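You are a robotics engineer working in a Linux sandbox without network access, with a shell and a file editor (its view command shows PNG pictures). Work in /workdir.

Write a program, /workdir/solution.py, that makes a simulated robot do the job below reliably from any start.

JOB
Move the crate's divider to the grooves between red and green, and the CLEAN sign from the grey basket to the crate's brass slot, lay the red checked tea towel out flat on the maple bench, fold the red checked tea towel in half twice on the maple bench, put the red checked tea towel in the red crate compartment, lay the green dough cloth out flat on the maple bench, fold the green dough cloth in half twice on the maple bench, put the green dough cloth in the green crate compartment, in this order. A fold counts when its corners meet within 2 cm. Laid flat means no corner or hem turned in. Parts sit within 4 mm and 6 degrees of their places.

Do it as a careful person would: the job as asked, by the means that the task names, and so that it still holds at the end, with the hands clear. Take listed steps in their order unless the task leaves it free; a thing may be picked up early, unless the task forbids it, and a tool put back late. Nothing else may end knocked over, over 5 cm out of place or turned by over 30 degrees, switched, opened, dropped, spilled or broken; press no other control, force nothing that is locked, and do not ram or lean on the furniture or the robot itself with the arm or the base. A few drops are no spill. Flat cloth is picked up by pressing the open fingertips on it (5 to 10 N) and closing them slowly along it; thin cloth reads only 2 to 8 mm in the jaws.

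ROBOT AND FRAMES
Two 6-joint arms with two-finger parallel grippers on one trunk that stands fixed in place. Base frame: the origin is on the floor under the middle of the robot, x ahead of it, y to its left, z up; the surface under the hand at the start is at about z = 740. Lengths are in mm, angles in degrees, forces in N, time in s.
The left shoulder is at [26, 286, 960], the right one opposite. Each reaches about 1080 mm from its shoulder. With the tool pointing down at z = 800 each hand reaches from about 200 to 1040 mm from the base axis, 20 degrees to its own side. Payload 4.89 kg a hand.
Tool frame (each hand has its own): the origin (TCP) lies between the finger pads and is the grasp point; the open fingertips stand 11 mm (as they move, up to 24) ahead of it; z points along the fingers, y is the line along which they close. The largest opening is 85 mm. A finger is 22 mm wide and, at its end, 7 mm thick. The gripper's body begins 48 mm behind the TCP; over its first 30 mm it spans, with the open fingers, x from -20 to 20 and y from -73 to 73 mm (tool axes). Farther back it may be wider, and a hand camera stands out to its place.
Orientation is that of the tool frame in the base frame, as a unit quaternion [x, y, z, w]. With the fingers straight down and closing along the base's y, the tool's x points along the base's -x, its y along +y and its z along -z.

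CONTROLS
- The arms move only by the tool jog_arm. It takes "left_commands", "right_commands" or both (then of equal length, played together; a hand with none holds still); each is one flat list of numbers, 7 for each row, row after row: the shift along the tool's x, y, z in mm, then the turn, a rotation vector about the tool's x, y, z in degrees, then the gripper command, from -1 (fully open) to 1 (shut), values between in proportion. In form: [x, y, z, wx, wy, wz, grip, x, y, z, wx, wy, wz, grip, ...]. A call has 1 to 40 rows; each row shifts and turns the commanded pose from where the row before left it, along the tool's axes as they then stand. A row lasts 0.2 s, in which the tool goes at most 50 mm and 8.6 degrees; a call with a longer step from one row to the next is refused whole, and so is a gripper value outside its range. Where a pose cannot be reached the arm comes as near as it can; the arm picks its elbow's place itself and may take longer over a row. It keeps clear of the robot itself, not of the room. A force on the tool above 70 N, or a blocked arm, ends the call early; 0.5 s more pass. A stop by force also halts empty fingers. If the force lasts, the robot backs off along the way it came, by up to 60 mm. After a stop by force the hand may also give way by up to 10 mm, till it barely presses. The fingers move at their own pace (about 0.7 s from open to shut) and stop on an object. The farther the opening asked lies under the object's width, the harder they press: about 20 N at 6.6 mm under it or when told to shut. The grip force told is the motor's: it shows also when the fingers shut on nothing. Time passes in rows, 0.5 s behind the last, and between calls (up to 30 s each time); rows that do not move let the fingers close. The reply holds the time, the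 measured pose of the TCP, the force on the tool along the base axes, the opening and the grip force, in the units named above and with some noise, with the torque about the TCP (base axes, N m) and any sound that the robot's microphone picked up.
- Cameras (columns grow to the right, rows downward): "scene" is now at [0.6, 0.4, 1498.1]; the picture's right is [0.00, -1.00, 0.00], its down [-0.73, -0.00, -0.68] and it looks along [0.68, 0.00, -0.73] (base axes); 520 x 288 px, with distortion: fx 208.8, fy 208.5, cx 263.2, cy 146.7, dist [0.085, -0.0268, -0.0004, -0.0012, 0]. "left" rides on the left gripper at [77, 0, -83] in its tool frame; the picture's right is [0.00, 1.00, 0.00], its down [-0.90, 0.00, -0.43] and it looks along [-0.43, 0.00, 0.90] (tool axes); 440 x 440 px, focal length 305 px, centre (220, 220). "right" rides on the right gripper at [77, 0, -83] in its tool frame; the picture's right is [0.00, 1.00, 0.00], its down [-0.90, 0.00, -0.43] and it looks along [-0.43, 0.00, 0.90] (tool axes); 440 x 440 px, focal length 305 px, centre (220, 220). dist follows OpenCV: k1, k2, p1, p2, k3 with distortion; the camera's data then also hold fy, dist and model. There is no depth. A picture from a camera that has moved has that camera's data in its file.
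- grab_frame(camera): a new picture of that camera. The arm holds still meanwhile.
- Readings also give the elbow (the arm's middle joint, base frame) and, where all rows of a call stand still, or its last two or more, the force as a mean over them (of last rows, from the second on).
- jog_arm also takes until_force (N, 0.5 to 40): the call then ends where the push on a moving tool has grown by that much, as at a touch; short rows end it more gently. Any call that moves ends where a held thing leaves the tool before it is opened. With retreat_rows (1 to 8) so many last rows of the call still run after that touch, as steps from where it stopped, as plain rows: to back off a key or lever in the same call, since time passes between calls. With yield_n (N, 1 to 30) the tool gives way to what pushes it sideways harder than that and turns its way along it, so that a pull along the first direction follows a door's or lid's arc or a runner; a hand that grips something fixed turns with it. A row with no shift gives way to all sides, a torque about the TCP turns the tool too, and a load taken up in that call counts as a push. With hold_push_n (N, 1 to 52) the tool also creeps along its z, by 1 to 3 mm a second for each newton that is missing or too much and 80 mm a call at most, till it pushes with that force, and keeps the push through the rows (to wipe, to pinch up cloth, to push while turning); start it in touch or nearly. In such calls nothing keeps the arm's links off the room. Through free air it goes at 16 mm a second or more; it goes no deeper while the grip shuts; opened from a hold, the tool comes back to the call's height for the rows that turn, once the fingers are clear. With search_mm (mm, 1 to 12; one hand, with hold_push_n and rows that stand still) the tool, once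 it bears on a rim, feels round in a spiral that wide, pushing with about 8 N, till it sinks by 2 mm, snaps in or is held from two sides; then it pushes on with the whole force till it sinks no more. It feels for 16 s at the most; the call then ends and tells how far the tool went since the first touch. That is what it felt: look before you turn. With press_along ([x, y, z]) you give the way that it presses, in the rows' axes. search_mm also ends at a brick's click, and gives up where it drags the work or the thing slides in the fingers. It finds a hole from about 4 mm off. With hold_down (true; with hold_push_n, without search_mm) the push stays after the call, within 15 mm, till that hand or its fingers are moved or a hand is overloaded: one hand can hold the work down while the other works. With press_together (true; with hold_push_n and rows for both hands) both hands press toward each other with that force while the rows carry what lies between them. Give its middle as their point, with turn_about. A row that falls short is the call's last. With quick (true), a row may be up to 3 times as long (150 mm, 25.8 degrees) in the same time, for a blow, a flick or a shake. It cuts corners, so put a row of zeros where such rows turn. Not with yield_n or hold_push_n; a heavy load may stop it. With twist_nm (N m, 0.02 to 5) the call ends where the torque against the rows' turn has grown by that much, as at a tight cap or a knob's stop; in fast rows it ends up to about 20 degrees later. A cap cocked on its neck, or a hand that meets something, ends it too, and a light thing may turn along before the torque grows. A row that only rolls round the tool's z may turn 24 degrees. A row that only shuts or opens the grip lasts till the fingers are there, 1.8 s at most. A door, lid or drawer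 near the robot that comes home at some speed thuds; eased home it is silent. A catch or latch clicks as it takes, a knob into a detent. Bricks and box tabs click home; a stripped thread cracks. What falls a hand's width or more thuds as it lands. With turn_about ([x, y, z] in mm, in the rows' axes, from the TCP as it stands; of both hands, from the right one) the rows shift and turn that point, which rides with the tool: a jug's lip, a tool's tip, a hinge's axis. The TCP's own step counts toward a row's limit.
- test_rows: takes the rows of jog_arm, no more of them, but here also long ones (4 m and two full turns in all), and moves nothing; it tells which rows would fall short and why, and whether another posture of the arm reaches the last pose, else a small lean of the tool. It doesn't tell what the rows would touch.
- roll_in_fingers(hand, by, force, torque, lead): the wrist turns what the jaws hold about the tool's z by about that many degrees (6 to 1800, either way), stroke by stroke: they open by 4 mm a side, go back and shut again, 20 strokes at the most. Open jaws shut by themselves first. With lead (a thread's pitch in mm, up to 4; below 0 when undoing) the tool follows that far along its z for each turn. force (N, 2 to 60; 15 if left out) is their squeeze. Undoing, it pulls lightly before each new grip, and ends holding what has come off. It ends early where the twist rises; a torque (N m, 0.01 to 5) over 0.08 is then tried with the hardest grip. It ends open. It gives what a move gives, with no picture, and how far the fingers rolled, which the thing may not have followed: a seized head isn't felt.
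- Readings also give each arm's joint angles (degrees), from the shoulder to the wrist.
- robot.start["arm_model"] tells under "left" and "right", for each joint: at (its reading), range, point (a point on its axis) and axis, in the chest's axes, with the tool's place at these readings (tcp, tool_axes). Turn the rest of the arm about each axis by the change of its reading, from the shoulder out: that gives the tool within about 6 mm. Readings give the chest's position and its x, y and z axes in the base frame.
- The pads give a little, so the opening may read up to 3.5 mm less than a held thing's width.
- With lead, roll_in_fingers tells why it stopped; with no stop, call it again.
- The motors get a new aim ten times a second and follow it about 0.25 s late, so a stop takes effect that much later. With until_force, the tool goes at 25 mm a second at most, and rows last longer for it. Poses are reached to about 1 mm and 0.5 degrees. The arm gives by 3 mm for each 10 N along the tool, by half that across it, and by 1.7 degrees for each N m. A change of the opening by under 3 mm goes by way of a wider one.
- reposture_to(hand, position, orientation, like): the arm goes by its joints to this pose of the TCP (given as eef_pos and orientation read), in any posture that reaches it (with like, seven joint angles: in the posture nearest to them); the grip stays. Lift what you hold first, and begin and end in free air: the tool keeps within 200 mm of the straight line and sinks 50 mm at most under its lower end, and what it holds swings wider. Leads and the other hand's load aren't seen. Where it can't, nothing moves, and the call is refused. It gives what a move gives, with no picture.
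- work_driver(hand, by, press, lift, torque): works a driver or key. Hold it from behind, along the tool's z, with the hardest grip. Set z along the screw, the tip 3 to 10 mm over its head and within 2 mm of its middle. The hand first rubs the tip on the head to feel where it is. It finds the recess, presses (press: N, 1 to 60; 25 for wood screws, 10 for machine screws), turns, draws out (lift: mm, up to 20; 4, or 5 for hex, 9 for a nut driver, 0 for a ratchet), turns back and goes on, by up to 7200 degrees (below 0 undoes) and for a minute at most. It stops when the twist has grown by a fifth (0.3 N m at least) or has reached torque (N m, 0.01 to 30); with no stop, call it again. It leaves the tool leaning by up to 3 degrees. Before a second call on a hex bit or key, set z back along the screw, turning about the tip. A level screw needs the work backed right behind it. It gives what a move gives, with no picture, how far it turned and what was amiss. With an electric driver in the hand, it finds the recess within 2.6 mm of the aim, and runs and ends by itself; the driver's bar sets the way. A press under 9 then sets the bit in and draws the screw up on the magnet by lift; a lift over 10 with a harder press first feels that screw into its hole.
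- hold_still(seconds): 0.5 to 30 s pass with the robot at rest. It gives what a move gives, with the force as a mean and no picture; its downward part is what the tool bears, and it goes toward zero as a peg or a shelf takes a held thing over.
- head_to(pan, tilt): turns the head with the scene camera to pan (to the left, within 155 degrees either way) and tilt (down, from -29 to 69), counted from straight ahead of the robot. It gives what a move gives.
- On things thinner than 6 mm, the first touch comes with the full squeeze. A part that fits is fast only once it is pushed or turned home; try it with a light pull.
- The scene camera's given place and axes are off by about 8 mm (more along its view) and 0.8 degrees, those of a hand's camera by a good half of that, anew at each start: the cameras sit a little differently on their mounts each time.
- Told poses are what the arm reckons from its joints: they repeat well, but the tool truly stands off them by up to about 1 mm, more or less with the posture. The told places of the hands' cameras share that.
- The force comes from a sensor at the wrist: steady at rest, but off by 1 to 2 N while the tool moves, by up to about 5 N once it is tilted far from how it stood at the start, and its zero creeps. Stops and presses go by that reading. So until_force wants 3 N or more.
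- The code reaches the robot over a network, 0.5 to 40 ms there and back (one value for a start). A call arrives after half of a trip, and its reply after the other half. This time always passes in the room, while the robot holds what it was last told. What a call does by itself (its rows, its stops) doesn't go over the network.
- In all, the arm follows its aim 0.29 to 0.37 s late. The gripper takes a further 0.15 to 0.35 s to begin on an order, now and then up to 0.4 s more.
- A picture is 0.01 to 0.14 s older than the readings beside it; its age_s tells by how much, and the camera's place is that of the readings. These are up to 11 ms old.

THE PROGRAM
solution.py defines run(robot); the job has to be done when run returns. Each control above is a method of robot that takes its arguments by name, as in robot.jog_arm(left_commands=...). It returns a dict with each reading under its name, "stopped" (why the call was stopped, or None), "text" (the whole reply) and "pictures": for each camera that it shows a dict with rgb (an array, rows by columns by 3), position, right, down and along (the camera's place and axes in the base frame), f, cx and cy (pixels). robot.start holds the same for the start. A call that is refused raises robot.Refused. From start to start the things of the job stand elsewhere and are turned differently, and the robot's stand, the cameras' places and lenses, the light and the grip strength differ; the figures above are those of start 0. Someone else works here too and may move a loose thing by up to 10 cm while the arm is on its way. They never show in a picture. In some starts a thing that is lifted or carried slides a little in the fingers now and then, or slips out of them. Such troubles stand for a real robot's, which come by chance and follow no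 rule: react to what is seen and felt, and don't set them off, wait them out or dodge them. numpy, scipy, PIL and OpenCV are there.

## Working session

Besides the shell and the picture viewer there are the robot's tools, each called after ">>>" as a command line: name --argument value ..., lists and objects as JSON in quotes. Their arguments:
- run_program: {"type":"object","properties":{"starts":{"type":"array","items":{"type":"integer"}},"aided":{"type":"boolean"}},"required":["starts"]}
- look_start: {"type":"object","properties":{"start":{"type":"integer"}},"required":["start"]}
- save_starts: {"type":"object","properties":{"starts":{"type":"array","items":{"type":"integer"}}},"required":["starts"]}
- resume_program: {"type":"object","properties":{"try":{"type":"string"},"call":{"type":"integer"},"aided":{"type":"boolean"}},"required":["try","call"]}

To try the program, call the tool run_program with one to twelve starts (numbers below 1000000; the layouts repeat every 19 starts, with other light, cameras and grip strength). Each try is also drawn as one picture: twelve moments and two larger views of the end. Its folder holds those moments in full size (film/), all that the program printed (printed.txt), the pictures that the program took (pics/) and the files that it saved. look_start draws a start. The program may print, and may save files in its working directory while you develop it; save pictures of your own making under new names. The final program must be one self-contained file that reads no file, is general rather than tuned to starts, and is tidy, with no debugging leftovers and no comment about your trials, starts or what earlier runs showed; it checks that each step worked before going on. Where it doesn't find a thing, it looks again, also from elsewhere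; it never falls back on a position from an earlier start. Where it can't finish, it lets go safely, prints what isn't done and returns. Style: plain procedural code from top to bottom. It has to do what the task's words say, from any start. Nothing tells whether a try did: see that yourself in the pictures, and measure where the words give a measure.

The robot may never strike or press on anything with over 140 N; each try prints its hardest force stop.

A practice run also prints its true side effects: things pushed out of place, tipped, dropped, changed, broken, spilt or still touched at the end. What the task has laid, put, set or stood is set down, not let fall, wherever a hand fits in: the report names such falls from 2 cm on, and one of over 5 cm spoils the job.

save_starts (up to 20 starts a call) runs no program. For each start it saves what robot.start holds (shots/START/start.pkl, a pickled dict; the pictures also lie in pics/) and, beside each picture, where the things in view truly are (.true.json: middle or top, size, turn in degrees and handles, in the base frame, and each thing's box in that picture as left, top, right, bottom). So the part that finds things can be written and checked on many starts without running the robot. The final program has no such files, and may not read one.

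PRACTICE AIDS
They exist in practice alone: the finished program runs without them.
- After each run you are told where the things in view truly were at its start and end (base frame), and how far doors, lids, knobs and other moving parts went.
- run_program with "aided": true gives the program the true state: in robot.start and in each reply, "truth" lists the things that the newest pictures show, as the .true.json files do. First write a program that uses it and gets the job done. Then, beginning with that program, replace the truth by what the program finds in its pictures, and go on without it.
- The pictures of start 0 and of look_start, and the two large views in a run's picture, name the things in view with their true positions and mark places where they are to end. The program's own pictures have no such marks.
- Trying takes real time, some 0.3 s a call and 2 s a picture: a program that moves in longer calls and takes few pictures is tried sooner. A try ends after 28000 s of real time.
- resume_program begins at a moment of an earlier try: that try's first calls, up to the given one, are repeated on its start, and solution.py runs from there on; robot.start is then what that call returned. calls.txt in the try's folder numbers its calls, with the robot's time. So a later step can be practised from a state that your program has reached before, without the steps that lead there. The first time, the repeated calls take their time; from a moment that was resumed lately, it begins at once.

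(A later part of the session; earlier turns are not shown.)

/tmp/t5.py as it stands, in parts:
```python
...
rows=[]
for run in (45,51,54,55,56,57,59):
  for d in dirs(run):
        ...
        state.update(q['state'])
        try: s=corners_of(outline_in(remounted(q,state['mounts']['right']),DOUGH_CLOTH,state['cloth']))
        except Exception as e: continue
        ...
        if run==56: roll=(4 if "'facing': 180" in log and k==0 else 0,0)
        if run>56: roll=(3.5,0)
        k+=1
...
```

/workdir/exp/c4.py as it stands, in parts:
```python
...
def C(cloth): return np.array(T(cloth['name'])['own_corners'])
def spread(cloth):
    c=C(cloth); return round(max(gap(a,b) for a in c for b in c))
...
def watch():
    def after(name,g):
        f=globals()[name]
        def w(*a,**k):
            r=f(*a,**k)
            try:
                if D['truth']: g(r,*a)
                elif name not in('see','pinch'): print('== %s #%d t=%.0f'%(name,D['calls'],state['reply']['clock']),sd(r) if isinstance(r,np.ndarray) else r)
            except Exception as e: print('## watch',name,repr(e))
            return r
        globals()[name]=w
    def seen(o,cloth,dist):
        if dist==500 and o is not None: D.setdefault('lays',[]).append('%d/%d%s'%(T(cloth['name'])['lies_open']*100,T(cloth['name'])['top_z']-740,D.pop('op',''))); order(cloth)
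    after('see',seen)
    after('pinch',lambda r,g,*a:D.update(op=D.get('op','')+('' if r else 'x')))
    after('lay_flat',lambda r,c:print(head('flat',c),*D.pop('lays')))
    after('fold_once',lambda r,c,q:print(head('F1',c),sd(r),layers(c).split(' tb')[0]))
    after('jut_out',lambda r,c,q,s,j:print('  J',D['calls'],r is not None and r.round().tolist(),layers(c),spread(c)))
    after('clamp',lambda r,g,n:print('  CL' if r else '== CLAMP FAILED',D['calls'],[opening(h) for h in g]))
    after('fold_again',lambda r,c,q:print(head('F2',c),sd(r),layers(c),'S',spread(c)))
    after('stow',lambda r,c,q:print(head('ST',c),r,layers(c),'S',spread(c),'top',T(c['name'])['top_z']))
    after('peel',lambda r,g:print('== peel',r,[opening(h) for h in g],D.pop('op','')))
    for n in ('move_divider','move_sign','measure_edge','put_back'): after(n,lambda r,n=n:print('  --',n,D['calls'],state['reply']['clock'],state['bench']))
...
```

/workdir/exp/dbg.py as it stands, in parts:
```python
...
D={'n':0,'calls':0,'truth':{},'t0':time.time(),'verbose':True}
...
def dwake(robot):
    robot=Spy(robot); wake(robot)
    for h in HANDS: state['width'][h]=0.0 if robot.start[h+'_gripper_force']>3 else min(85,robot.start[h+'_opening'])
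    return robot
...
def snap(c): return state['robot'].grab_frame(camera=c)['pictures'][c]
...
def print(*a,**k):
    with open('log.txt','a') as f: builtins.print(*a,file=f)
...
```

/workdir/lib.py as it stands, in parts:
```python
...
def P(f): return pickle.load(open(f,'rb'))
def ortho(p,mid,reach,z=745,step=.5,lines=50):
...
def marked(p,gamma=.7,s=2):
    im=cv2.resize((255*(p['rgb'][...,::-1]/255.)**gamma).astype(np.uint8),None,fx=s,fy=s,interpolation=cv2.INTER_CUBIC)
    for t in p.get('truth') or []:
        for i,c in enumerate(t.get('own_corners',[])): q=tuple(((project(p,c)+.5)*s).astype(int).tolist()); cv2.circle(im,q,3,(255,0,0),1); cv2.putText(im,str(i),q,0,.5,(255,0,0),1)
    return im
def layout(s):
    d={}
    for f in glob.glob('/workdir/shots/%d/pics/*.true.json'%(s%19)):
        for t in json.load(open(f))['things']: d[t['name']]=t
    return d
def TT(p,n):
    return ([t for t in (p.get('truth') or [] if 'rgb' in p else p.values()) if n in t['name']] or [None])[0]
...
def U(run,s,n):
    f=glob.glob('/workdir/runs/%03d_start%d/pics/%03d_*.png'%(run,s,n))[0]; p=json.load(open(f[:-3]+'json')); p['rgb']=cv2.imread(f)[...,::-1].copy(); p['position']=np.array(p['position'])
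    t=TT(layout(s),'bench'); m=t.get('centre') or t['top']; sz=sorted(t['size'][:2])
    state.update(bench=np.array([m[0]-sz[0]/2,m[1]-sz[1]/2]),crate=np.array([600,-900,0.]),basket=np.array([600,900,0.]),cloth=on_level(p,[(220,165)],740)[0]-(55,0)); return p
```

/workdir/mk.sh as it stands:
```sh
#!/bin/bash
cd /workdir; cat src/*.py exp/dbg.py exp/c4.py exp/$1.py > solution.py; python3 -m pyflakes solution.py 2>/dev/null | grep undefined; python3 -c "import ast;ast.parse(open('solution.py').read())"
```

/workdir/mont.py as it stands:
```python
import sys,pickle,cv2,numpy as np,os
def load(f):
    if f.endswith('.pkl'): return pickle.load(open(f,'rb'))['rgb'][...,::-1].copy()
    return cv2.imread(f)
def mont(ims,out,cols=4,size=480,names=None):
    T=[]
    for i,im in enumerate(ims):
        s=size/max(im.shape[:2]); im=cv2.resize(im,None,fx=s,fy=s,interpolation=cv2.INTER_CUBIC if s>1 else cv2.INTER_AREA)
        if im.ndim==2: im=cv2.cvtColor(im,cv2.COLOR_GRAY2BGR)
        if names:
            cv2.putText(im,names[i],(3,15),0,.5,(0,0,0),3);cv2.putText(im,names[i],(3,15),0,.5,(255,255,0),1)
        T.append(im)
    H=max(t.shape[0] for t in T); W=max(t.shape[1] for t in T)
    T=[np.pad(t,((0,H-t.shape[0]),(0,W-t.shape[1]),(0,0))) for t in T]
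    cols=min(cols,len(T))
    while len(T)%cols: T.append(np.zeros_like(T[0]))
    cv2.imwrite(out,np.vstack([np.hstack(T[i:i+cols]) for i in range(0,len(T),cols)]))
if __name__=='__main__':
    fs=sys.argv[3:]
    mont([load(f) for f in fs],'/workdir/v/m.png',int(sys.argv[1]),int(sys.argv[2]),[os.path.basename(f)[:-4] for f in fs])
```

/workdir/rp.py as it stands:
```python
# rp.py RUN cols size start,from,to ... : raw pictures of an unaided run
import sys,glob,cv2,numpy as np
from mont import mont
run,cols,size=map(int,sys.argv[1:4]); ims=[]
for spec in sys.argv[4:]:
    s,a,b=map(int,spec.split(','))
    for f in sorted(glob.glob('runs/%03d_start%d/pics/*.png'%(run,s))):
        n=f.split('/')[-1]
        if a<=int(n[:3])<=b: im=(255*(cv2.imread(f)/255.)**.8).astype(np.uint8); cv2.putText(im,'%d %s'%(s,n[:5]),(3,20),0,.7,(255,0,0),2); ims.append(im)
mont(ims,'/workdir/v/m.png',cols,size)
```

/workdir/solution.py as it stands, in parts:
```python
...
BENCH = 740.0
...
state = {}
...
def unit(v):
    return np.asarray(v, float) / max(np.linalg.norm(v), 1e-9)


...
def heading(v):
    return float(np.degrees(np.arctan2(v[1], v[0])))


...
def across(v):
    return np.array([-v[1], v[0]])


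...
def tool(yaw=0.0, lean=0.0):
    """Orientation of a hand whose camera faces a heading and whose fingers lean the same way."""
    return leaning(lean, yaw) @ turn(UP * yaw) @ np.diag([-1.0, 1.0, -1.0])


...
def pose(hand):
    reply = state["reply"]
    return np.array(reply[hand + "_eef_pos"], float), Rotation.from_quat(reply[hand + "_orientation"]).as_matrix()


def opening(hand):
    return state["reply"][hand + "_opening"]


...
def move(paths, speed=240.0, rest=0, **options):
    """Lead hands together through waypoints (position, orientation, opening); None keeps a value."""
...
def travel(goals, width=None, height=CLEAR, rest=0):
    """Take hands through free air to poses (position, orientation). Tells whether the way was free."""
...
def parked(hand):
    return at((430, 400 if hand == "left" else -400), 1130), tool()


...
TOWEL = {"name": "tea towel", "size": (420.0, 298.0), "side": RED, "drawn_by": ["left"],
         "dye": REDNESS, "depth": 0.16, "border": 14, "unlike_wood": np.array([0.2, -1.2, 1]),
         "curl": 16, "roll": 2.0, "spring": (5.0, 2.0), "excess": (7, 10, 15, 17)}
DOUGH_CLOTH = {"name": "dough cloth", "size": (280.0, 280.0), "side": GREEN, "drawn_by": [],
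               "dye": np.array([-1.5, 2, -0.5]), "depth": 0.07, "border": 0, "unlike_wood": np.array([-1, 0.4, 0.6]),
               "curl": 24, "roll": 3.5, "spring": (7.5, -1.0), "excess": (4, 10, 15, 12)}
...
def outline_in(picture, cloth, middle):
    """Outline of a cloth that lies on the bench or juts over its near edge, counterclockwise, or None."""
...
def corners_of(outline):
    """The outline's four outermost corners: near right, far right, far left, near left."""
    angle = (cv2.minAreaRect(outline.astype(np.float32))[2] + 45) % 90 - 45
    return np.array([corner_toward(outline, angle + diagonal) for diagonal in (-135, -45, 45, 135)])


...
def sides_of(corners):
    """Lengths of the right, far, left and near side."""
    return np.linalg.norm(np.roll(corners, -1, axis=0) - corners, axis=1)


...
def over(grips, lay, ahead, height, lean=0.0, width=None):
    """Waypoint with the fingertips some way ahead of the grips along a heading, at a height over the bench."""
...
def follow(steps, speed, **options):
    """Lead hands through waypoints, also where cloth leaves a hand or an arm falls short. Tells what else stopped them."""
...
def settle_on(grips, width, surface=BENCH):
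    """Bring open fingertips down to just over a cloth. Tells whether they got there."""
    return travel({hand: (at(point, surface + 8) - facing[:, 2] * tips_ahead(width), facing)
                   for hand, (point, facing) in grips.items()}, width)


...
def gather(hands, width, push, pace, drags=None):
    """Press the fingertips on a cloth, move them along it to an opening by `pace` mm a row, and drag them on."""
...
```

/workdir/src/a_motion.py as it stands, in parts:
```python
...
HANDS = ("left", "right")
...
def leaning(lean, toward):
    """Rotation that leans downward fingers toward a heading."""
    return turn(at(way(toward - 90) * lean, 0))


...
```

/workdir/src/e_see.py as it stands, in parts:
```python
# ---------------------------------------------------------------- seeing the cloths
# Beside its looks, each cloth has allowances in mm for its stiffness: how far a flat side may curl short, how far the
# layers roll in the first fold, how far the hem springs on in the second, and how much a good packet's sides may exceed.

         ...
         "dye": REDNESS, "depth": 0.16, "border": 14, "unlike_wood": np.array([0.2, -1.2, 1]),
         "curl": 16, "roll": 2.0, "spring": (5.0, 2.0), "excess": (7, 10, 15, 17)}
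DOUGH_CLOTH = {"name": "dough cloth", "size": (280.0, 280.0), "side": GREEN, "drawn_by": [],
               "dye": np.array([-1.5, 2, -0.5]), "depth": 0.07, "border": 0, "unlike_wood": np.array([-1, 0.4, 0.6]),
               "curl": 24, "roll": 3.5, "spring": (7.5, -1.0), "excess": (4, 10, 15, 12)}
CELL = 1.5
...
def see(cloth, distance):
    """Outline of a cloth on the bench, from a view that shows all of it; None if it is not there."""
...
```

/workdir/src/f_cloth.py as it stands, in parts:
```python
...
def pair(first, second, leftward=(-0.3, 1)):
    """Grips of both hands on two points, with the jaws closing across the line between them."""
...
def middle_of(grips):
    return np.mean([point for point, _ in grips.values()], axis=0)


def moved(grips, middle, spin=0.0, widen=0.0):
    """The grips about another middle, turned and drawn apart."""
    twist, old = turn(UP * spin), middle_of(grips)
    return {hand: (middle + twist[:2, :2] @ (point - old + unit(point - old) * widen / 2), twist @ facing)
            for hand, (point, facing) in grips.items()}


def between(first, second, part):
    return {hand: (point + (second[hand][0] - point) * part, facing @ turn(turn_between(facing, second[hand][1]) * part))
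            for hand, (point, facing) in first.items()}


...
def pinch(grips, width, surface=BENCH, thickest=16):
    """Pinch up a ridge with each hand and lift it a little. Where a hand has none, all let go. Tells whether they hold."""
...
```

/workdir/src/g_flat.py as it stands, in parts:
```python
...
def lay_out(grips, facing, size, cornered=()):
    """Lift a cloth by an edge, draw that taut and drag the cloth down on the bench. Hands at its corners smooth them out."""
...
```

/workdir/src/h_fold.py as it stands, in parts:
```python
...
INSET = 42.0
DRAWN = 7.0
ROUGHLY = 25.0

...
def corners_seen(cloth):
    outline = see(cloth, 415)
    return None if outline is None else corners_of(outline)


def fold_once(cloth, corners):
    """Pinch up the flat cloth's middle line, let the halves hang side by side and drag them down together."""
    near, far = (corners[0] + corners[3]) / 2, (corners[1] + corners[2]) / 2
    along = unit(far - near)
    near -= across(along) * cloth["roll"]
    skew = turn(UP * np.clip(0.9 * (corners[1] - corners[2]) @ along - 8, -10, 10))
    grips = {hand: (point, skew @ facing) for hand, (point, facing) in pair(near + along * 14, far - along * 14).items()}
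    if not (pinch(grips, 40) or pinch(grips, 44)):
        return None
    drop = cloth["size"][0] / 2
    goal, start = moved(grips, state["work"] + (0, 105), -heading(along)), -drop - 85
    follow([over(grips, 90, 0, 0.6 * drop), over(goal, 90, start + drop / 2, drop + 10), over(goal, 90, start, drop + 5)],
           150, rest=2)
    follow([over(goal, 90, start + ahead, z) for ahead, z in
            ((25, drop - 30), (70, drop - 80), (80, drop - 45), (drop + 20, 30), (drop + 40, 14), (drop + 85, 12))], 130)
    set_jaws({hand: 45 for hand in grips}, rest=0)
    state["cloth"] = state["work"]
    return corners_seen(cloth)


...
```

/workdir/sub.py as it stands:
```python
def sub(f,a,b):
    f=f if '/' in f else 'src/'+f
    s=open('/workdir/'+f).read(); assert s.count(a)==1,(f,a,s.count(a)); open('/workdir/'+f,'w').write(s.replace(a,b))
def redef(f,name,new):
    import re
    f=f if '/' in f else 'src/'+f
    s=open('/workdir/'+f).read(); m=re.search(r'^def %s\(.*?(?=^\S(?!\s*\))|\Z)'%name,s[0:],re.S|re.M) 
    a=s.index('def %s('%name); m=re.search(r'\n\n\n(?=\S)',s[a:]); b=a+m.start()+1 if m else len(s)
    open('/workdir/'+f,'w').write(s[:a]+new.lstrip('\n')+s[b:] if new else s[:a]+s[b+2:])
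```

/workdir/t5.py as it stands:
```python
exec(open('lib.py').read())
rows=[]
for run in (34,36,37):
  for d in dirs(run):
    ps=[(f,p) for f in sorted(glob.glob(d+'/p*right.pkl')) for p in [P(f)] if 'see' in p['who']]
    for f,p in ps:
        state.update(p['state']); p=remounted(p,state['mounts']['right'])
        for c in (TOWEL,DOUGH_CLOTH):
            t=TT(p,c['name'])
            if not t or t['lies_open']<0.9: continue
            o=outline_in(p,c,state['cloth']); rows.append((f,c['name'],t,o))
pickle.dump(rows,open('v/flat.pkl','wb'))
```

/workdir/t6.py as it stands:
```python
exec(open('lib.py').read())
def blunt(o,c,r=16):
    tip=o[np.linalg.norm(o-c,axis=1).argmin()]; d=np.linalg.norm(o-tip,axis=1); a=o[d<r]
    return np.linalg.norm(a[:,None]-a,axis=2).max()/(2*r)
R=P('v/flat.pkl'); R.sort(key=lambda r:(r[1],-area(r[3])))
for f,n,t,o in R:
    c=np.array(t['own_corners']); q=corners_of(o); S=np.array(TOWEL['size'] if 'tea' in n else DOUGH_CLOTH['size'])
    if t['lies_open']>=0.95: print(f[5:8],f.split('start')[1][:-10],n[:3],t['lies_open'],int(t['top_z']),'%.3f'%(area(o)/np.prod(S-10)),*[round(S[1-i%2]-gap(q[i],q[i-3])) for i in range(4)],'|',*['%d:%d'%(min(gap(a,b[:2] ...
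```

```bash
cd /workdir && grep -ho '"curl": 1[0-9], "roll": [0-9.]*' runs/05[5-9]*/solution.py runs/06*/solution.py | uniq -c; sed -e "s/dough/tea/g; s/F1 dou/F1 tea/; s/DOUGH_CLOTH/TOWEL/; s/(45,51,54,55,56,57,59)/(51,54,57,59,62,66)/; s/roll=(3.5,0)/roll=(2,0)/" /tmp/t5.py > /tmp/t6.py; python3 /tmp/t6.py; python3 - <<'E'
exec(open('/workdir/lib.py').read())
ims=[]
for s,n in ((382,131),(382,141),(382,162),(389,213),(389,222)):
    p=U(69,s,n); cl=TOWEL if s==382 else DOUGH_CLOTH; o=outline_in(p,cl,state['cloth']); c=corners_of(o); print(s,n,sides_of(c).round())
    r=np.ptp(o,axis=0).max()/2+14; im,px=ortho(p,c.mean(0),r,745,2*r/380,0); ims.append(im)
mont(ims,'/workdir/v/m.png',5,380)
E
```

```text
     37 "curl": 16, "roll": 1.5
    107 "curl": 16, "roll": 2.0
03 NEAR 0.6:10/2 1.0:7/-1 1.1:11/0 1.3:6/5 1.7:8/0 1.9:8/0 2.0:9/0 2.1:6/0 2.7:8/4 2.8:10/1 2.9:6/-1 3.0:4/0 3.2:7/4 4.3:3/4
03 FAR  -1.9:6 -1.6:7 -1.2:5 -1.1:4 -0.9:12 -0.2:4 0.2:7 0.4:6 0.4:3 0.5:4 0.5:3 0.6:8 0.8:5 1.1:4
21 NEAR -3.5:5/3 -2.7:8/4 -2.5:7/3 -1.8:416/-8 -1.3:16/6 -1.2:4/7 -1.1:8/2 -1.1:417/-2 -1.1:7/3 -1.0:419/6 -0.9:5/5 -0.7:414/21 -0.6:5/5 -0.6:2/9 -0.6:6/2 -0.6:2/0 -0.5:421/-2 -0.1:420/3 0.0:5/6 0.1:5/2 0.1:11/-3 0.4:14/7 0.5:5/4 0.6:9/2 0.7:418/10 0.7:5/3 1.0:414/1 1.1:7/3 1.3:3/13 1.3:4/7 1.5:4/8 1.6:9/1 1.6:7/4 1.6:1/10 1.6:6/4 1.7:414/2 1.8:5/7 1.9:8/9 1.9:5/6 2.1:1/5 2.2:4/0 2.4:5/3 2.4:4/7 2.4:4/3 2.4:17/4 2.5:7/4 2.5:5/4 2.5:3/7 2.5:3/3 2.6:5/4 3.3:3/3 3.3:4/3 3.3:7/5 3.5:1/7 3.5:6/1 3.8:7/2 4.3:11/10 4.5:5/5
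21 FAR  -1.3:-2 -0.9:-2 -0.9:1 -0.9:408 -0.8:4 -0.8:-2 -0.4:-1 -0.2:-1 -0.2:0 -0.2:0 -0.2:-1 0.0:415 0.1:2 0.1:5 0.2:420 0.2:420 0.2:1 0.2:0 0.3:412 0.4:0 0.5:-1 0.5:415 0.6:3 0.8:0 1.0:0 1.0:406 1.1:0 1.1:1 1.1:2 1.1:-1 1.1:-4 1.1:1 1.1:2 1.2:0 1.2:-2 1.2:4 1.5:4 1.5:0 1.5:-5 1.5:421 1.6:1 1.8:0 1.9:-2 2.0:-2 2.3:4 2.4:-7 2.4:-1 2.5:5 2.8:0 3.0:-5 3.7:-5 3.7:-16 4.2:-10 8.1:405 8.8:-8 9.3:-18 10.9:-14 11.9:-18
382 131 [288. 410. 278. 405.]
382 141 [294. 201. 297. 203.]
382 162 [131. 209. 145. 220.]
389 213 [262. 278. 276. 277.]
389 222 [283. 143. 288. 124.]
```

View /workdir/v/m.png

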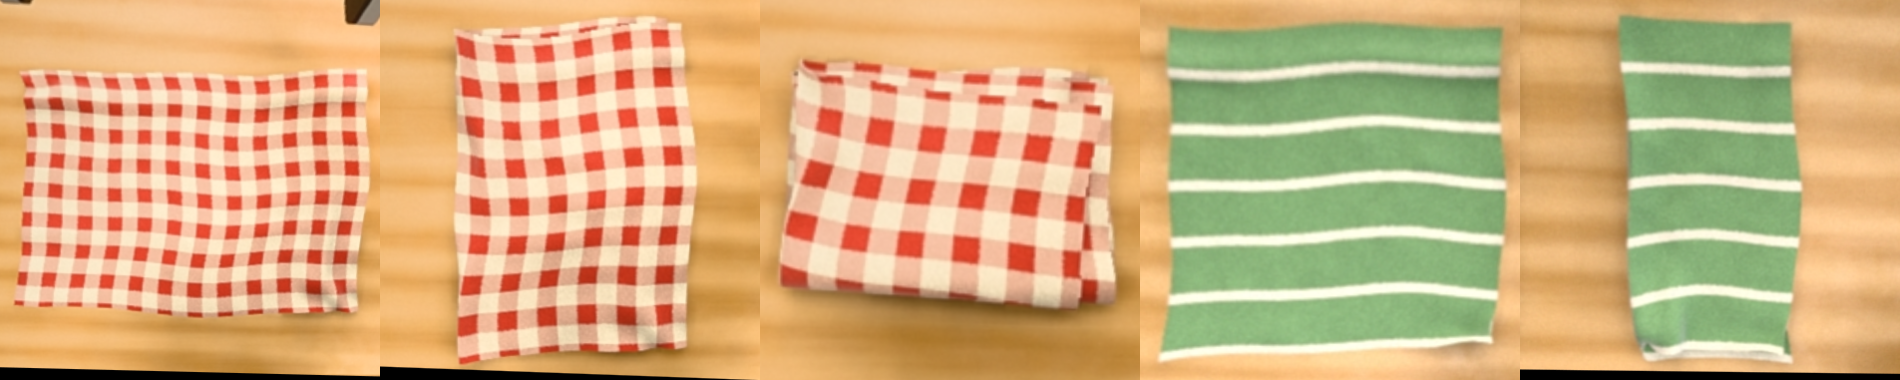

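```bash
cd /workdir && cp solution.py old/solution_069.py && cat > /tmp/ed.py <<'E'
from sub import *
sub('e_see.py','''how far a flat side may curl short, how far the
# layers roll in the first fold, how far the hem springs on in the second, and how much a good packet's sides may exceed.''','''how far a flat side may curl short, how far the
# hem springs on in the second fold, and how much a good packet's sides may exceed a quarter of the cloth.''')
sub('e_see.py','"curl": 16, "roll": 2.0, ','"curl": 16, ')
sub('e_see.py','"curl": 24, "roll": 3.5, ','"curl": 24, ')
sub('h_fold.py','cloth["roll"]','ROLLED')
sub('h_fold.py','DRAWN = 7.0\n','ROLLED, DRAWN = 1.8, 7.0\n')
E
PYTHONPATH=/workdir python3 /tmp/ed.py
cat > exp/r382.py <<'E'
@guarded
def run(robot):
    robot=dwake(robot); D['verbose']=False
    state.update(bench=np.array([385.,-660]),crate=np.array([630,-446,-182.]),basket=np.array([605,349,180.]),work=np.array([615,-40.]),cloth=np.array([590,-40.]))
    c=corners_seen(TOWEL); print(c.round(),C(TOWEL),spread(TOWEL))
    along=unit(c[2]-c[1]); travel({"right": parked("right")})
    for a,b,w,push in TRIES:
        g={'left':(c[1]+a*along+b*across(along),tool(heading(along)))}
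        settle_on(g,w,BENCH+4); gather(g,0,push,6); o=[opening('left')]; z=pose('left')[0][2]
        for h in (24,44,64):
            move({'left':[over(g,0,0,h)['left']]},120,rest=1); o.append(opening('left'))
        snap('left'); print('TRY',a,b,w,push,o,z,C(TOWEL)[:,2]-740)
        follow([over(g,0,0,12,0,j) for j in (None,40)],120)
E
(cat exp/r382.py; echo "TRIES=[(36,50,31,7),(36,50,31,4),(22,32,31,7)]") > exp/r.py; ./mk.sh r; python3 - <<'E'
exec(open('/workdir/lib.py').read())
t=TT(layout(382),'bench'); print(t.get('top'),t['size'])
E
```

```text
[810.0, -10.0, 740.0] [1360.0, 830.0]
```

>>> resume_program --try "069_start382" --call 131 --aided true

```text
start 382: the program ran to its end; ended at 333 s after 24 calls; force stops 0; side effects: none; picture: runs/070_start382/film.png
truly, at the start (base frame, mm): linen crate middle [693.0, -387.0, 765.0], turned -163.0 degrees; crate divider middle [741.0, -547.0, 779.0], turned -163.0 degrees; clean sign middle [432.0, 245.0, 781.0], turned -87.0 degrees; red checked tea towel middle [713.0, 262.0, 759.0], its own corners [[805.0, 376.0, 746.0], [609.0, 366.0, 768.0], [649.0, 149.0, 747.0], [806.0, 160.0, 749.0]], 32% lying open; maple bench top [810.0, -10.0, 740.0], turned 90.0 degrees; red crate compartment top [722.0, -481.0, 746.0], turned -163.0 degrees; green dough cloth middle [541.0, 252.0, 758.0], its own corners [[613.0, 339.0, 767.0], [441.0, 341.0, 753.0], [455.0, 148.0, 745.0], [640.0, 162.0, 745.0]], 46% lying open; green crate compartment top [665.0, -291.0, 746.0], turned -163.0 degrees; grey wash basket middle [625.0, 256.0, 767.0], turned -87.0 degrees
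truly, at the end (base frame, mm): linen crate middle [636.0, -446.0, 765.0], turned -92.0 degrees; crate divider middle [629.0, -447.0, 779.0], turned -92.0 degrees; clean sign middle [441.0, -440.0, 781.0], turned -92.0 degrees; red checked tea towel middle [607.0, -49.0, 745.0], its own corners [[687.0, -137.0, 742.0], [638.0, -128.0, 745.0], [680.0, -151.0, 749.0], [684.0, -148.0, 743.0]], 28% lying open; maple bench top [810.0, -10.0, 740.0], turned 90.0 degrees; red crate compartment top [734.0, -449.0, 746.0], turned -92.0 degrees; green crate compartment top [536.0, -443.0, 746.0], turned -92.0 degrees
```

```bash
cd /workdir && cat runs/070_start382/log.txt; cat > /tmp/sn.py <<'E'
exec(open('/workdir/lib.py').read())
mont([marked(P(f),.8,1) for f in sorted(glob.glob('/workdir/runs/%s_*/p*.pkl'%sys.argv[1]))],'/workdir/v/m.png',5,380)
E
python3 /tmp/sn.py 070
```

```text
[[ 525. -155.]
 [ 657. -154.]
 [ 681.   54.]
 [ 537.   65.]] [[ 677. -139.  742.]
 [ 655. -147.  749.]
 [ 668. -154.  747.]
 [ 673. -152.  744.]] 24
TRY 36 50 31 7 [1.9, 1.9, 1.9, 1.9] 767.9 [ 2. 38.  6.  3.]
TRY 36 50 31 4 [2.4, 2.4, 2.4, 2.4] 767.9 [ 2. 47.  7.  3.]
TRY 22 32 31 7 [2.4, 1.9, 1.9, 1.9] 767.8 [ 2. 54.  8.  3.]
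```

View /workdir/v/m.png

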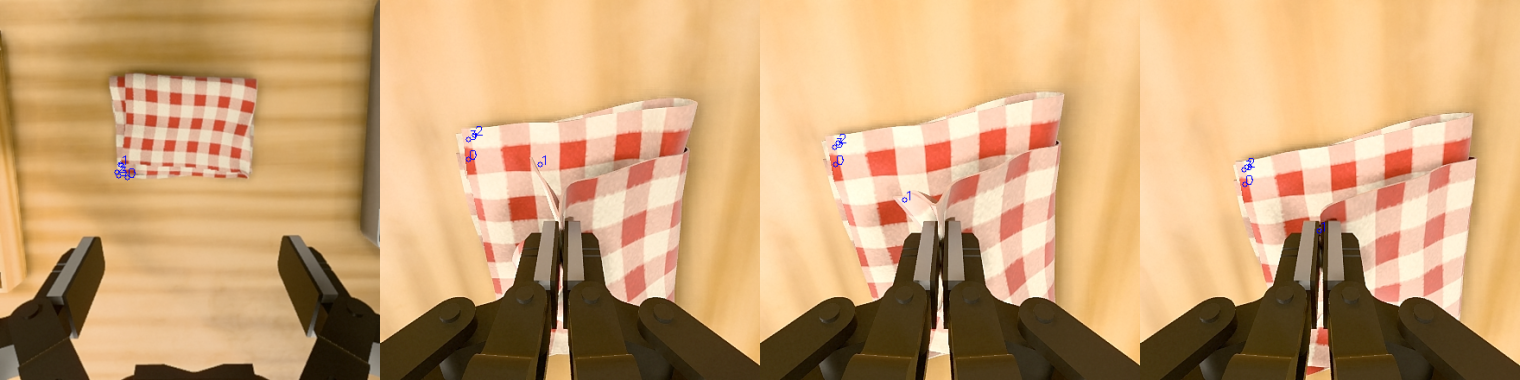

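```bash
cd /workdir && cat > /tmp/ed.py <<'E'
from sub import *
redef('h_fold.py','peel','''
def peel(grips, inward):
    """Pinch up no more than the top layer, farther in with each attempt. Gives the grips that hold it, if any."""
    for width, thickest in ((31, 2.6), (28, 2.6), (36, 2.6), (32, 3.6), (42, 3.6)):
        if pinch(grips, width, BENCH + 4, thickest):
            return grips
        grips = moved(grips, middle_of(grips) + 8 * inward)
    return {}
''')
redef('h_fold.py','undo_one_fold','''
def undo_one_fold(cloth, corners):
    """Take the upper layer of a halved cloth by its free corners and lay the cloth out by them."""
    along = unit(corners[1] - corners[0])
    inset, inward = max(24, state["bench"][0] + 14 - corners[0][0]), across(along)
    grips = peel(pair(corners[0] + inset * along + 34 * inward, corners[1] - 18 * along + 34 * inward), inward)
    if grips:
        lay_out(grips, heading(along) - 90, cloth["size"][::-1], HANDS)
''')
redef('h_fold.py','undo_two_folds','''
def undo_two_folds(cloth, corners):
    """Turn the packet's top corner back with one hand, take the next with the other and lay the cloth out by them."""
    along, back = unit(corners[2] - corners[1]), unit(across(corners[2] - corners[0]))
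    spot = corners[1] + 27 * along + 39 * across(along)
    grips = pair(spot, spot + back * max(2 * (corners[0] - spot) @ back, 135))
    travel({"right": parked("right")})
    first, aside = peel({"left": (spot, tool(heading(along)))}, back), {"left": grips["left"]}
    if first:
        follow([over(between(first, aside, part), 0, 0, z) for part, z in ((0.33, 65), (0.67, 60), (1, 30))], 120)
        second = peel({"right": (spot, leaning(10, heading(back)) @ tool(heading(along)))}, back / 4)
        lay_out(grips if second else aside, heading(back) + 90, cloth["size"])
''')
E
PYTHONPATH=/workdir python3 /tmp/ed.py
cat > exp/r.py <<'E'
@guarded
def run(robot):
    robot=dwake(robot); D['verbose']=False; watch()
    state.update(bench=np.array([395.,-690]),crate=np.array([630,-446,-182.]),basket=np.array([605,349,180.]),work=np.array([590,-40.]),cloth=np.array([590,-40.]))
    h=holds
    def hh(g,*a,**k):
        if k.get('thickest',16)<16: print('==   op',[opening(x) for x in g],C(TOWEL)[:,2]-740 if snap(list(g)[0]) else 0)
        return h(g,*a,**k)
    globals()['holds']=hh
    c=corners_seen(TOWEL); undo_two_folds(TOWEL,c); see(TOWEL,500)
E
sed -i "s/after('peel',lambda r,g:print('== peel',r,/after('peel',lambda r,g,i:print('== peel',bool(r),/" exp/c4.py; ./mk.sh r
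```

```text
(no output)
```

>>> resume_program --try "069_start382" --call 131 --aided true

```text
start 382: the program ran to its end; ended at 387 s after 32 calls; force stops 0; side effects: none; picture: runs/071_start382/film.png
truly, at the start (base frame, mm): linen crate middle [693.0, -387.0, 765.0], turned -163.0 degrees; crate divider middle [741.0, -547.0, 779.0], turned -163.0 degrees; clean sign middle [432.0, 245.0, 781.0], turned -87.0 degrees; red checked tea towel middle [713.0, 262.0, 759.0], its own corners [[805.0, 376.0, 746.0], [609.0, 366.0, 768.0], [649.0, 149.0, 747.0], [806.0, 160.0, 749.0]], 32% lying open; maple bench top [810.0, -10.0, 740.0], turned 90.0 degrees; red crate compartment top [722.0, -481.0, 746.0], turned -163.0 degrees; green dough cloth middle [541.0, 252.0, 758.0], its own corners [[613.0, 339.0, 767.0], [441.0, 341.0, 753.0], [455.0, 148.0, 745.0], [640.0, 162.0, 745.0]], 46% lying open; green crate compartment top [665.0, -291.0, 746.0], turned -163.0 degrees; grey wash basket middle [625.0, 256.0, 767.0], turned -87.0 degrees
truly, at the end (base frame, mm): linen crate middle [636.0, -446.0, 765.0], turned -92.0 degrees; crate divider middle [629.0, -447.0, 779.0], turned -92.0 degrees; red checked tea towel middle [572.0, -31.0, 743.0], its own corners [[690.0, 197.0, 745.0], [421.0, 157.0, 741.0], [463.0, -244.0, 755.0], [735.0, -217.0, 741.0]], 93% lying open; maple bench top [810.0, -10.0, 740.0], turned 90.0 degrees; green dough cloth middle [522.0, 351.0, 757.0], its own corners [[607.0, 439.0, 745.0], [427.0, 447.0, 753.0], [427.0, 252.0, 745.0], [625.0, 255.0, 745.0]], 47% lying open; grey wash basket middle [605.0, 349.0, 767.0], turned -90.0 degrees
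```

```bash
cd /workdir; cat runs/071_start382/log.txt; python3 /tmp/sn.py 071
```

```text
==   op [0.0] [ 3. 12. 11.  3.]
==   op [1.9] [ 2. 31.  5.  3.]
== peel True [1.9] x
==   op [0.0] [6. 7. 5. 5.]
==   op [0.0] [ 1. 12.  2.  1.]
==   op [1.7] [ 1.  9. 65.  1.]
== peel True [1.7] xx
  #26 jog 40r 21s t=374 l [714.1, 150.8, 1082.0] F[-1.0, -3.2, -0.2] o1.9 g37.1 r [713.8, -228.1, 1083.8] F[1.4, 2.2, -1.1] o1.7 g37.4 stopped in row 40 (left hand): the force on the tool changed by as muc 
```

View /workdir/v/m.png

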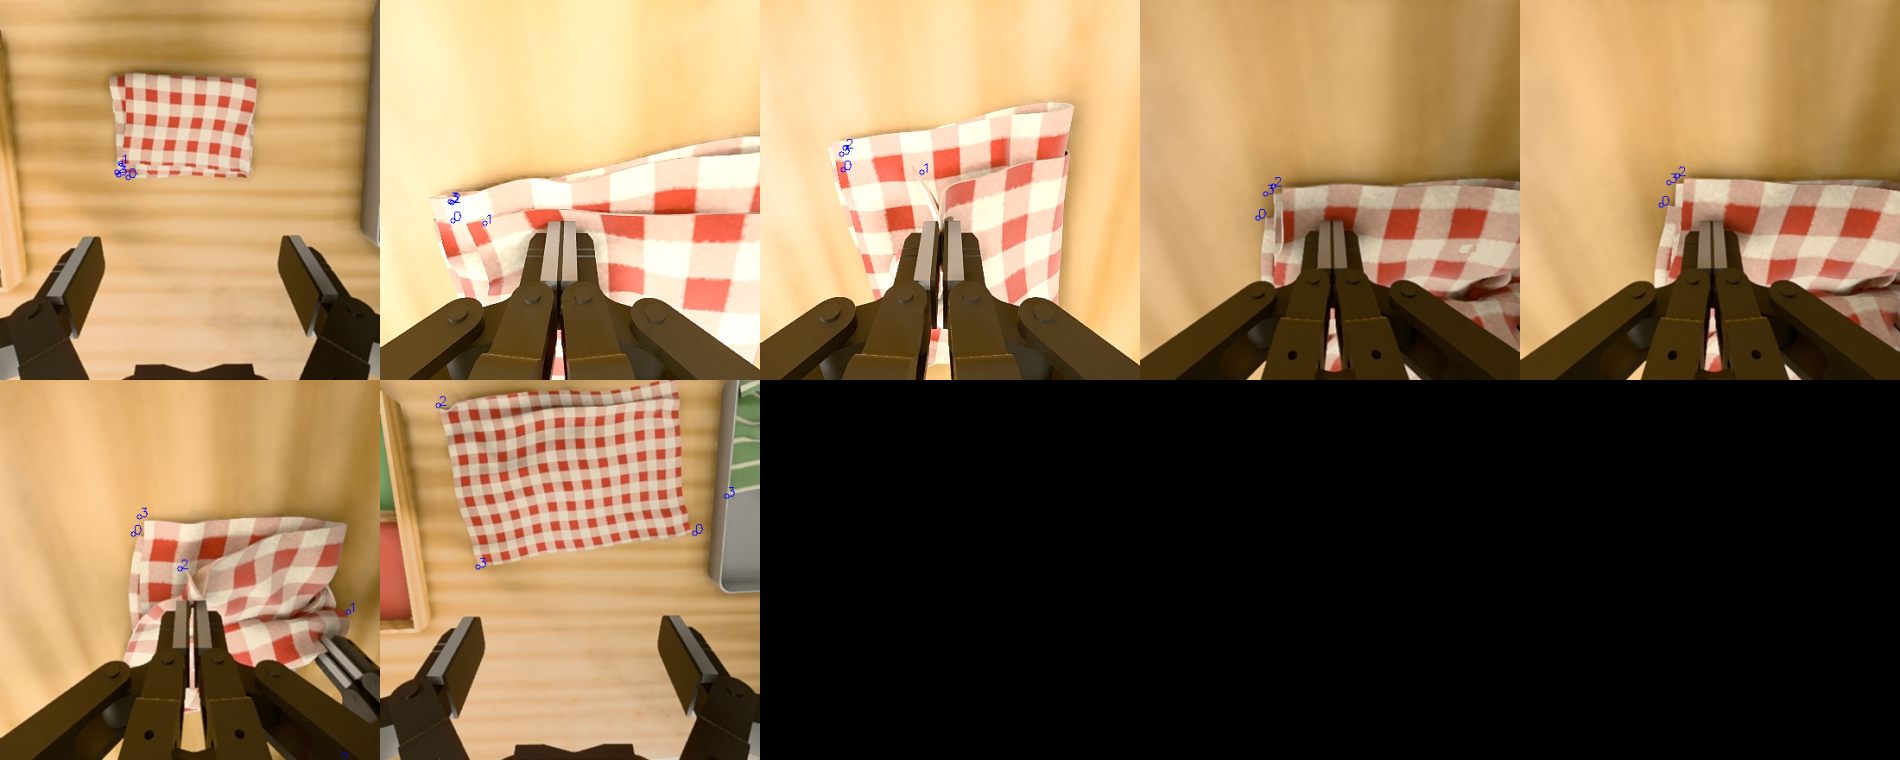

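```bash
cd /workdir && sed -i 's/((31, 2.6), (28, 2.6), (36, 2.6), (32, 3.6), (42, 3.6))/((33, 2.6), (37, 2.6), (30, 2.6), (35, 3.6), (42, 3.6))/' src/h_fold.py && cat src/d_plates.py; for s in 383 385 386 387 388 391 393; do awk '{d=$2-t; t=$2; if($4=="jog_arm") printf "%.1f ",d; else printf "[%d] ",$1}' runs/069_start$s/calls.txt | grep -o '\] 1\.[0-9] [89]\.[0-9] [^[]*' | head -1; done
```

```text
# ---------------------------------------------------------------- moving the divider

def hover(u, flip, z):
    """Hold the right hand over the crate and find the crate from there."""
    for _ in range(3):
        crate = state["crate"]
        travel({"right": (at(world(crate, (u, 0)), z), tool(crate[2] + flip))}, rest=3)
        place, _, share = fit([photo("right")], crate, crate_edges)
        if share > 0.25:
            state["crate"] = place
            return
        travel({"right": viewpoint("right", at(crate, 765), 520)}, rest=2)
        picture = photo("right")
        place = crate_in(picture, crate, 150)
        if place is not None:
            state["crate"] = fit([picture], place, crate_edges)[0]
    raise RuntimeError("the crate cannot be found")


def is_seated(top):
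    """Let go of an upright plate and press on it lightly. Tells whether its top is where it should be."""
    set_jaws({"right": 22}, rest=0)
    rise("right", top + TIPS + 40)
    set_jaws({"right": 0}, rest=0)
    z = lower("right", top + TIPS - 6, 5) - TIPS
    rise("right")
    return abs(z - top) < 3


def ease_divider_in(flip, grip):
    """Work the held divider into the grooves, first one lower corner and then the other. Tells whether it went down."""
    crate = state["crate"]

    def held(u, v, z, tilt, yaw):
        twist = turn(UP * yaw) @ turn(at(way(crate[2]) * -tilt, 0))
        corner = at(world(crate, (u, DIVIDER_HALF + v)), CRATE_RIM + z)
        return corner + twist @ at(way(crate[2] - 90) * DIVIDER_HALF, grip - FLOOR), twist @ tool(crate[2] + flip), None

    sway = [1, -1] * 3 + [0]
    first = [held(5 * side, -2.5, z, 4.5, 0) for side, z in zip(sway, np.linspace(-2, -10, 7))]
    shove = [held(u, v, -11, 4.5, 0) for u, v in ((2, 1), (-2, 4), (0, 6.5), (0, 5.5))]
    second = [held(0, 5.5, -11, tilt, yaw * side)
              for side, tilt, yaw in zip(sway, np.linspace(2.2, -0.8, 7), np.linspace(1.3, 3, 7))] + [held(0, 5.5, -15, 0, 0)]
    move({"right": [held(0, -2.5, 12, 4.5, 0)]}, speed=100)
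    stopped = move({"right": first + shove + second}, speed=20, until_force=10)
    return not stopped and lower("right", grip - 3, 12) < grip + 8


def regrip_divider(flip, grip):
    """Stand the held divider aslant in the crate and turn it loosely until the walls centre it. Tells whether they did."""
    yaw = state["crate"][2] + flip
    travel({"right": (at(world(state["crate"], (-87, 0)), grip + 55), tool(yaw + 35))}, height=grip + 90)
    if opening("right") < 2 or lower("right", grip - 6, 10) > grip + 12:
        return False
    set_jaws({"right": 9.5}, rest=0)
    lower("right", grip)
    move({"right": [(None, tool(yaw + slant), None) for slant in (*range(30, -6, -5), 2, 0)]})
    set_jaws({"right": 0}, rest=0)
    return True


def seat_divider(flip, grip, centred):
    """Put the held divider into the middle grooves. Tells whether it sits there."""
    for _ in range(3):
        if not (centred or regrip_divider(flip, grip)):
            break
        hover(0, flip, grip + 125)
        if opening("right") < 2 or ease_divider_in(flip, grip):
            return is_seated(DIVIDER_TOP)
        centred = False
    return False


def grooves(u):
    return at(world(state["crate"], (u, 0)), state["crate"][2])


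def move_divider():
    slide("crate", state["aside"]["crate"])
    grip = DIVIDER_TOP - 12
    for _ in range(10):
        in_end_grooves = not shows_red_end(find("crate"), state["crate"])
        state["divider"] = END_GROOVES if in_end_grooves else None
        found = grooves(END_GROOVES) if in_end_grooves else recover(DIVIDER, [grooves(-60), grooves(60), free_spot()])
        place = grooves(0) if found is None else found
        flip = upright(state["crate"], grip, state["crate"][2] + np.array([90, -90])) - state["crate"][2]
        yaw = min(place[2] + np.array([90, -90]), key=lambda yaw: abs(wrap(yaw - state["crate"][2] - flip)))
        if take("right", at(place, grip + ground_at(place) - FLOOR), tool(yaw), 22, 42):
            move({"right": [(at(pose("right")[0], grip + 55), None, None)]}, speed=60)
            state["divider"] = None
            if found is not None and seat_divider(flip, grip, in_end_grooves):
                state["divider"] = 0
                return
            if opening("right") > 2:
                stand_plate(grip)
    raise RuntimeError("the divider does not go into the grooves")


# ---------------------------------------------------------------- moving the sign

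SIGN_GRIP = SIGN_TOP + 6


def sign_top_in(picture, place, top):
    """Middle of the sign's top edge near a place, or None."""
    table = np.array([[at(world(place, (u, v)), top) for v in np.arange(-45, 45.1, 0.25)] for u in np.arange(-8, 8.1, 0.25)])
    pale = sample(picture, table).min(axis=-1).astype(np.float32)
    stencil = np.pad(np.ones((17, 241), np.float32), ((10, 10), (24, 24)))
    score = cv2.matchTemplate(pale, stencil, cv2.TM_CCOEFF_NORMED)
    row, column = np.unravel_index(score.argmax(), score.shape)
    return table[row + 18, column + 144, :2] if score.max() > 0.5 else None


def take_sign(place, ground):
    """Look at the standing sign from above and take it. Tells whether it is held."""
    facing, grip = tool(place[2] - 90), SIGN_GRIP + ground - FLOOR
    travel({"left": (at((640, 450), 1280), tool()), "right": (at(world(place, (0, -25)), grip + 85), facing)}, OPEN, rest=2)
    spot = sign_top_in(photo("right"), place, SIGN_TOP + ground - FLOOR)
    return spot is not None and take("right", at(spot, grip), facing, 24, 25)


def retake_sign():
    """Take the sign from wherever it has got to. Tells whether it is held."""
    place = recover(SIGN, [free_spot(), grooves(SLOT - 40), pocket() + (30, -70, 0), free_spot() + (250, 0, 0),
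                           grooves(-100), state["basket"]])
    if place is not None:
        place[2] = upright(place, SIGN_GRIP, place[2] + np.array([90, -90])) + 90
        if take_sign(place, ground_at(place)):
            return True
    find("crate")
    find("basket")
    travel({"left": parked("left")})
    return take_sign(pocket(), FLOOR) or take_sign(grooves(SLOT), FLOOR)


def pocket():
    return at(world(state["basket"], (POCKET, 0)), state["basket"][2])


def carry_sign():
    """Lift the sign and carry it to the slot, keeping over the bare bench. Tells whether it got there."""
    move({"right": [(pose("right")[0] + UP * 55, None, None)]}, speed=60)
    basket, crate = state["basket"], state["crate"]
    route = [(world(basket, (POCKET + 5, 190)), basket[2]), (world(crate, (SLOT + 10, 0)) + (0, 200), crate[2])]
    for point, yaw in route[int(pose("right")[0][1] < basket[1] - 100):]:
        travel({"right": (at(point, CLEAR), tool(yaw - 90))})
        if opening("right") < 1:
            return False
    hover(SLOT, -90, SIGN_GRIP + 120)
    return True


def feel_sign_in():
    """Set the held sign down into the brass slot, trying places round about where it meets the rim."""
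    crate = state["crate"]
    offsets = sorted(itertools.product((0, 1.4, -1.4, 2.8), (0, 2, -2, 4, -4)), key=lambda o: np.hypot(1.8 * o[0], o[1]))
    for offset in offsets[:13]:
        move({"right": [(at(pose("right")[0], SIGN_GRIP + 56), None, None),
                        (at(world(crate, np.add((SLOT, 0), offset)), SIGN_GRIP + 56), tool(crate[2] - 90), None)]}, 100, rest=1)
        if opening("right") < 1:
            break
        if lower("right", SIGN_GRIP - 2, 7) < SIGN_GRIP + 22:
            return True
    return False


def move_sign():
    goal = state["aside"]["basket"].copy()
    goal[0] = max(goal[0], state["bench"][0] + 270)
    while spare("right", at(world(goal, (POCKET, -40)), SIGN_GRIP + 110), tool(90)) < 10 and goal[1] > 0:
        goal[1] -= 20
    slide("basket", goal)
    for attempt in range(10):
        if (retake_sign() if attempt else take_sign(pocket(), FLOOR)) and carry_sign():
            if not feel_sign_in() and opening("right") > 1:
                stand_plate(SIGN_GRIP)
            elif is_seated(SIGN_TOP):
                return
    raise RuntimeError("the sign does not go into the slot")
] 1.5 8.7 1.7 2.1 1.7 1.3 1.3 2.6 1.1 3.5 1.7 1.5 1.5 1.5 2.7 
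] 1.5 8.7 1.7 2.1 1.9 1.3 1.3 2.6 1.0 3.3 1.7 1.5 1.5 1.5 2.7 
] 1.5 8.7 1.7 2.4 1.3 1.3 1.5 2.7 1.1 3.3 1.8 1.5 1.1 1.3 2.7 
] 1.3 8.7 1.6 2.1 1.0 1.3 1.3 2.7 1.1 3.9 1.7 1.2 2.5 1.3 2.6 
] 1.4 8.7 1.6 2.3 1.5 1.2 1.5 2.6 1.1 3.4 1.7 1.4 1.0 1.3 2.6 
] 1.5 8.7 1.7 2.0 2.2 1.2 1.5 2.5 1.1 3.7 1.6 1.5 1.9 1.3 2.6 
] 1.5 8.6 1.6 2.0 1.6 1.2 1.4 2.5 1.0 2.9 1.5 1.3 1.0 1.2 2.6 
```

```bash
cd /workdir && for d in runs/069_* runs/068_*; do echo -n "${d##*start}: "; awk '{d=$2-t; t=$2; if($4=="jog_arm") printf "%.1f ",d; else printf "\n"}' $d/calls.txt | awk 'NF>=12 && $2>4 && $1>3 {print; exit}'; done | paste - - ; python3 rp.py 69 8 235 389,0,112
```

```text
382: 5.0 10.8 1.4 4.8 7.3 4.8 1.0 1.6 1.2 9.3 1.1 3.6 2.2 	383: 5.1 9.1 1.5 5.1 7.1 4.9 1.1 2.1 1.3 6.8 3.9 2.1 
384: 5.1 10.4 1.4 4.8 7.6 4.8 1.1 1.4 1.2 6.6 3.9 2.4 	385: 5.0 10.1 1.5 4.9 7.1 4.9 1.1 1.7 1.3 11.4 3.9 2.1 
386: 5.1 11.5 1.5 4.9 6.6 4.9 1.1 1.7 1.3 8.4 1.1 3.7 1.9 	387: 5.0 5.0 1.5 4.9 7.3 4.9 1.1 1.4 1.3 7.1 3.9 2.4 
388: 5.0 5.5 1.4 4.9 7.2 4.9 1.0 1.6 1.3 11.4 3.8 2.1 	389: 5.1 11.4 1.4 4.8 7.6 4.8 0.9 2.9 1.0 7.8 3.9 2.2 
390: 5.0 6.7 1.5 5.0 7.3 5.0 1.1 1.9 1.3 8.0 1.1 3.7 2.4 	391: 5.1 9.1 1.5 4.8 7.5 4.9 1.1 1.5 1.2 8.5 1.1 3.7 2.3 
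392: 4.8 6.4 1.5 4.8 7.0 4.9 1.0 1.5 1.2 6.0 3.8 1.9 	393: 4.8 10.6 1.5 4.7 7.3 4.8 1.0 1.6 1.2 7.6 0.9 3.8 2.2 
370: 5.1 15.6 2.2 4.9 7.1 4.9 1.0 2.0 1.2 7.3 1.1 3.7 2.5 	371: 5.1 10.1 2.0 4.8 7.4 4.8 1.0 2.5 1.2 6.8 1.1 3.6 2.2 
372: 5.2 10.1 1.5 4.8 7.7 4.9 1.0 1.5 1.3 6.2 3.9 2.4 	373: 5.0 10.8 1.4 4.8 7.4 4.8 1.0 1.4 1.2 7.8 3.8 1.8 
374: 5.0 5.5 1.5 4.9 7.2 4.9 1.1 1.6 1.3 8.0 3.8 2.3 	375: 5.0 6.6 1.5 4.9 7.5 4.7 1.0 1.4 1.2 8.1 0.9 4.0 2.2 
376: 4.9 10.4 1.4 4.6 7.5 5.4 1.0 2.2 1.2 6.6 4.0 2.7 	377: 5.0 10.1 1.5 4.9 8.2 4.9 1.1 1.5 1.2 7.0 3.8 1.9 
378: 5.1 6.1 1.5 4.9 7.6 4.9 1.1 1.5 1.2 6.9 3.9 2.3 	379: 4.9 6.5 1.5 4.9 7.5 4.9 1.1 1.5 1.2 6.3 4.0 2.7 
380: 5.1 5.5 2.2 4.9 7.0 4.8 1.1 1.7 1.3 11.3 3.9 2.3 	381: 5.1 5.8 1.4 4.9 7.6 4.9 1.0 1.5 1.2 8.1 3.7 2.1 
```

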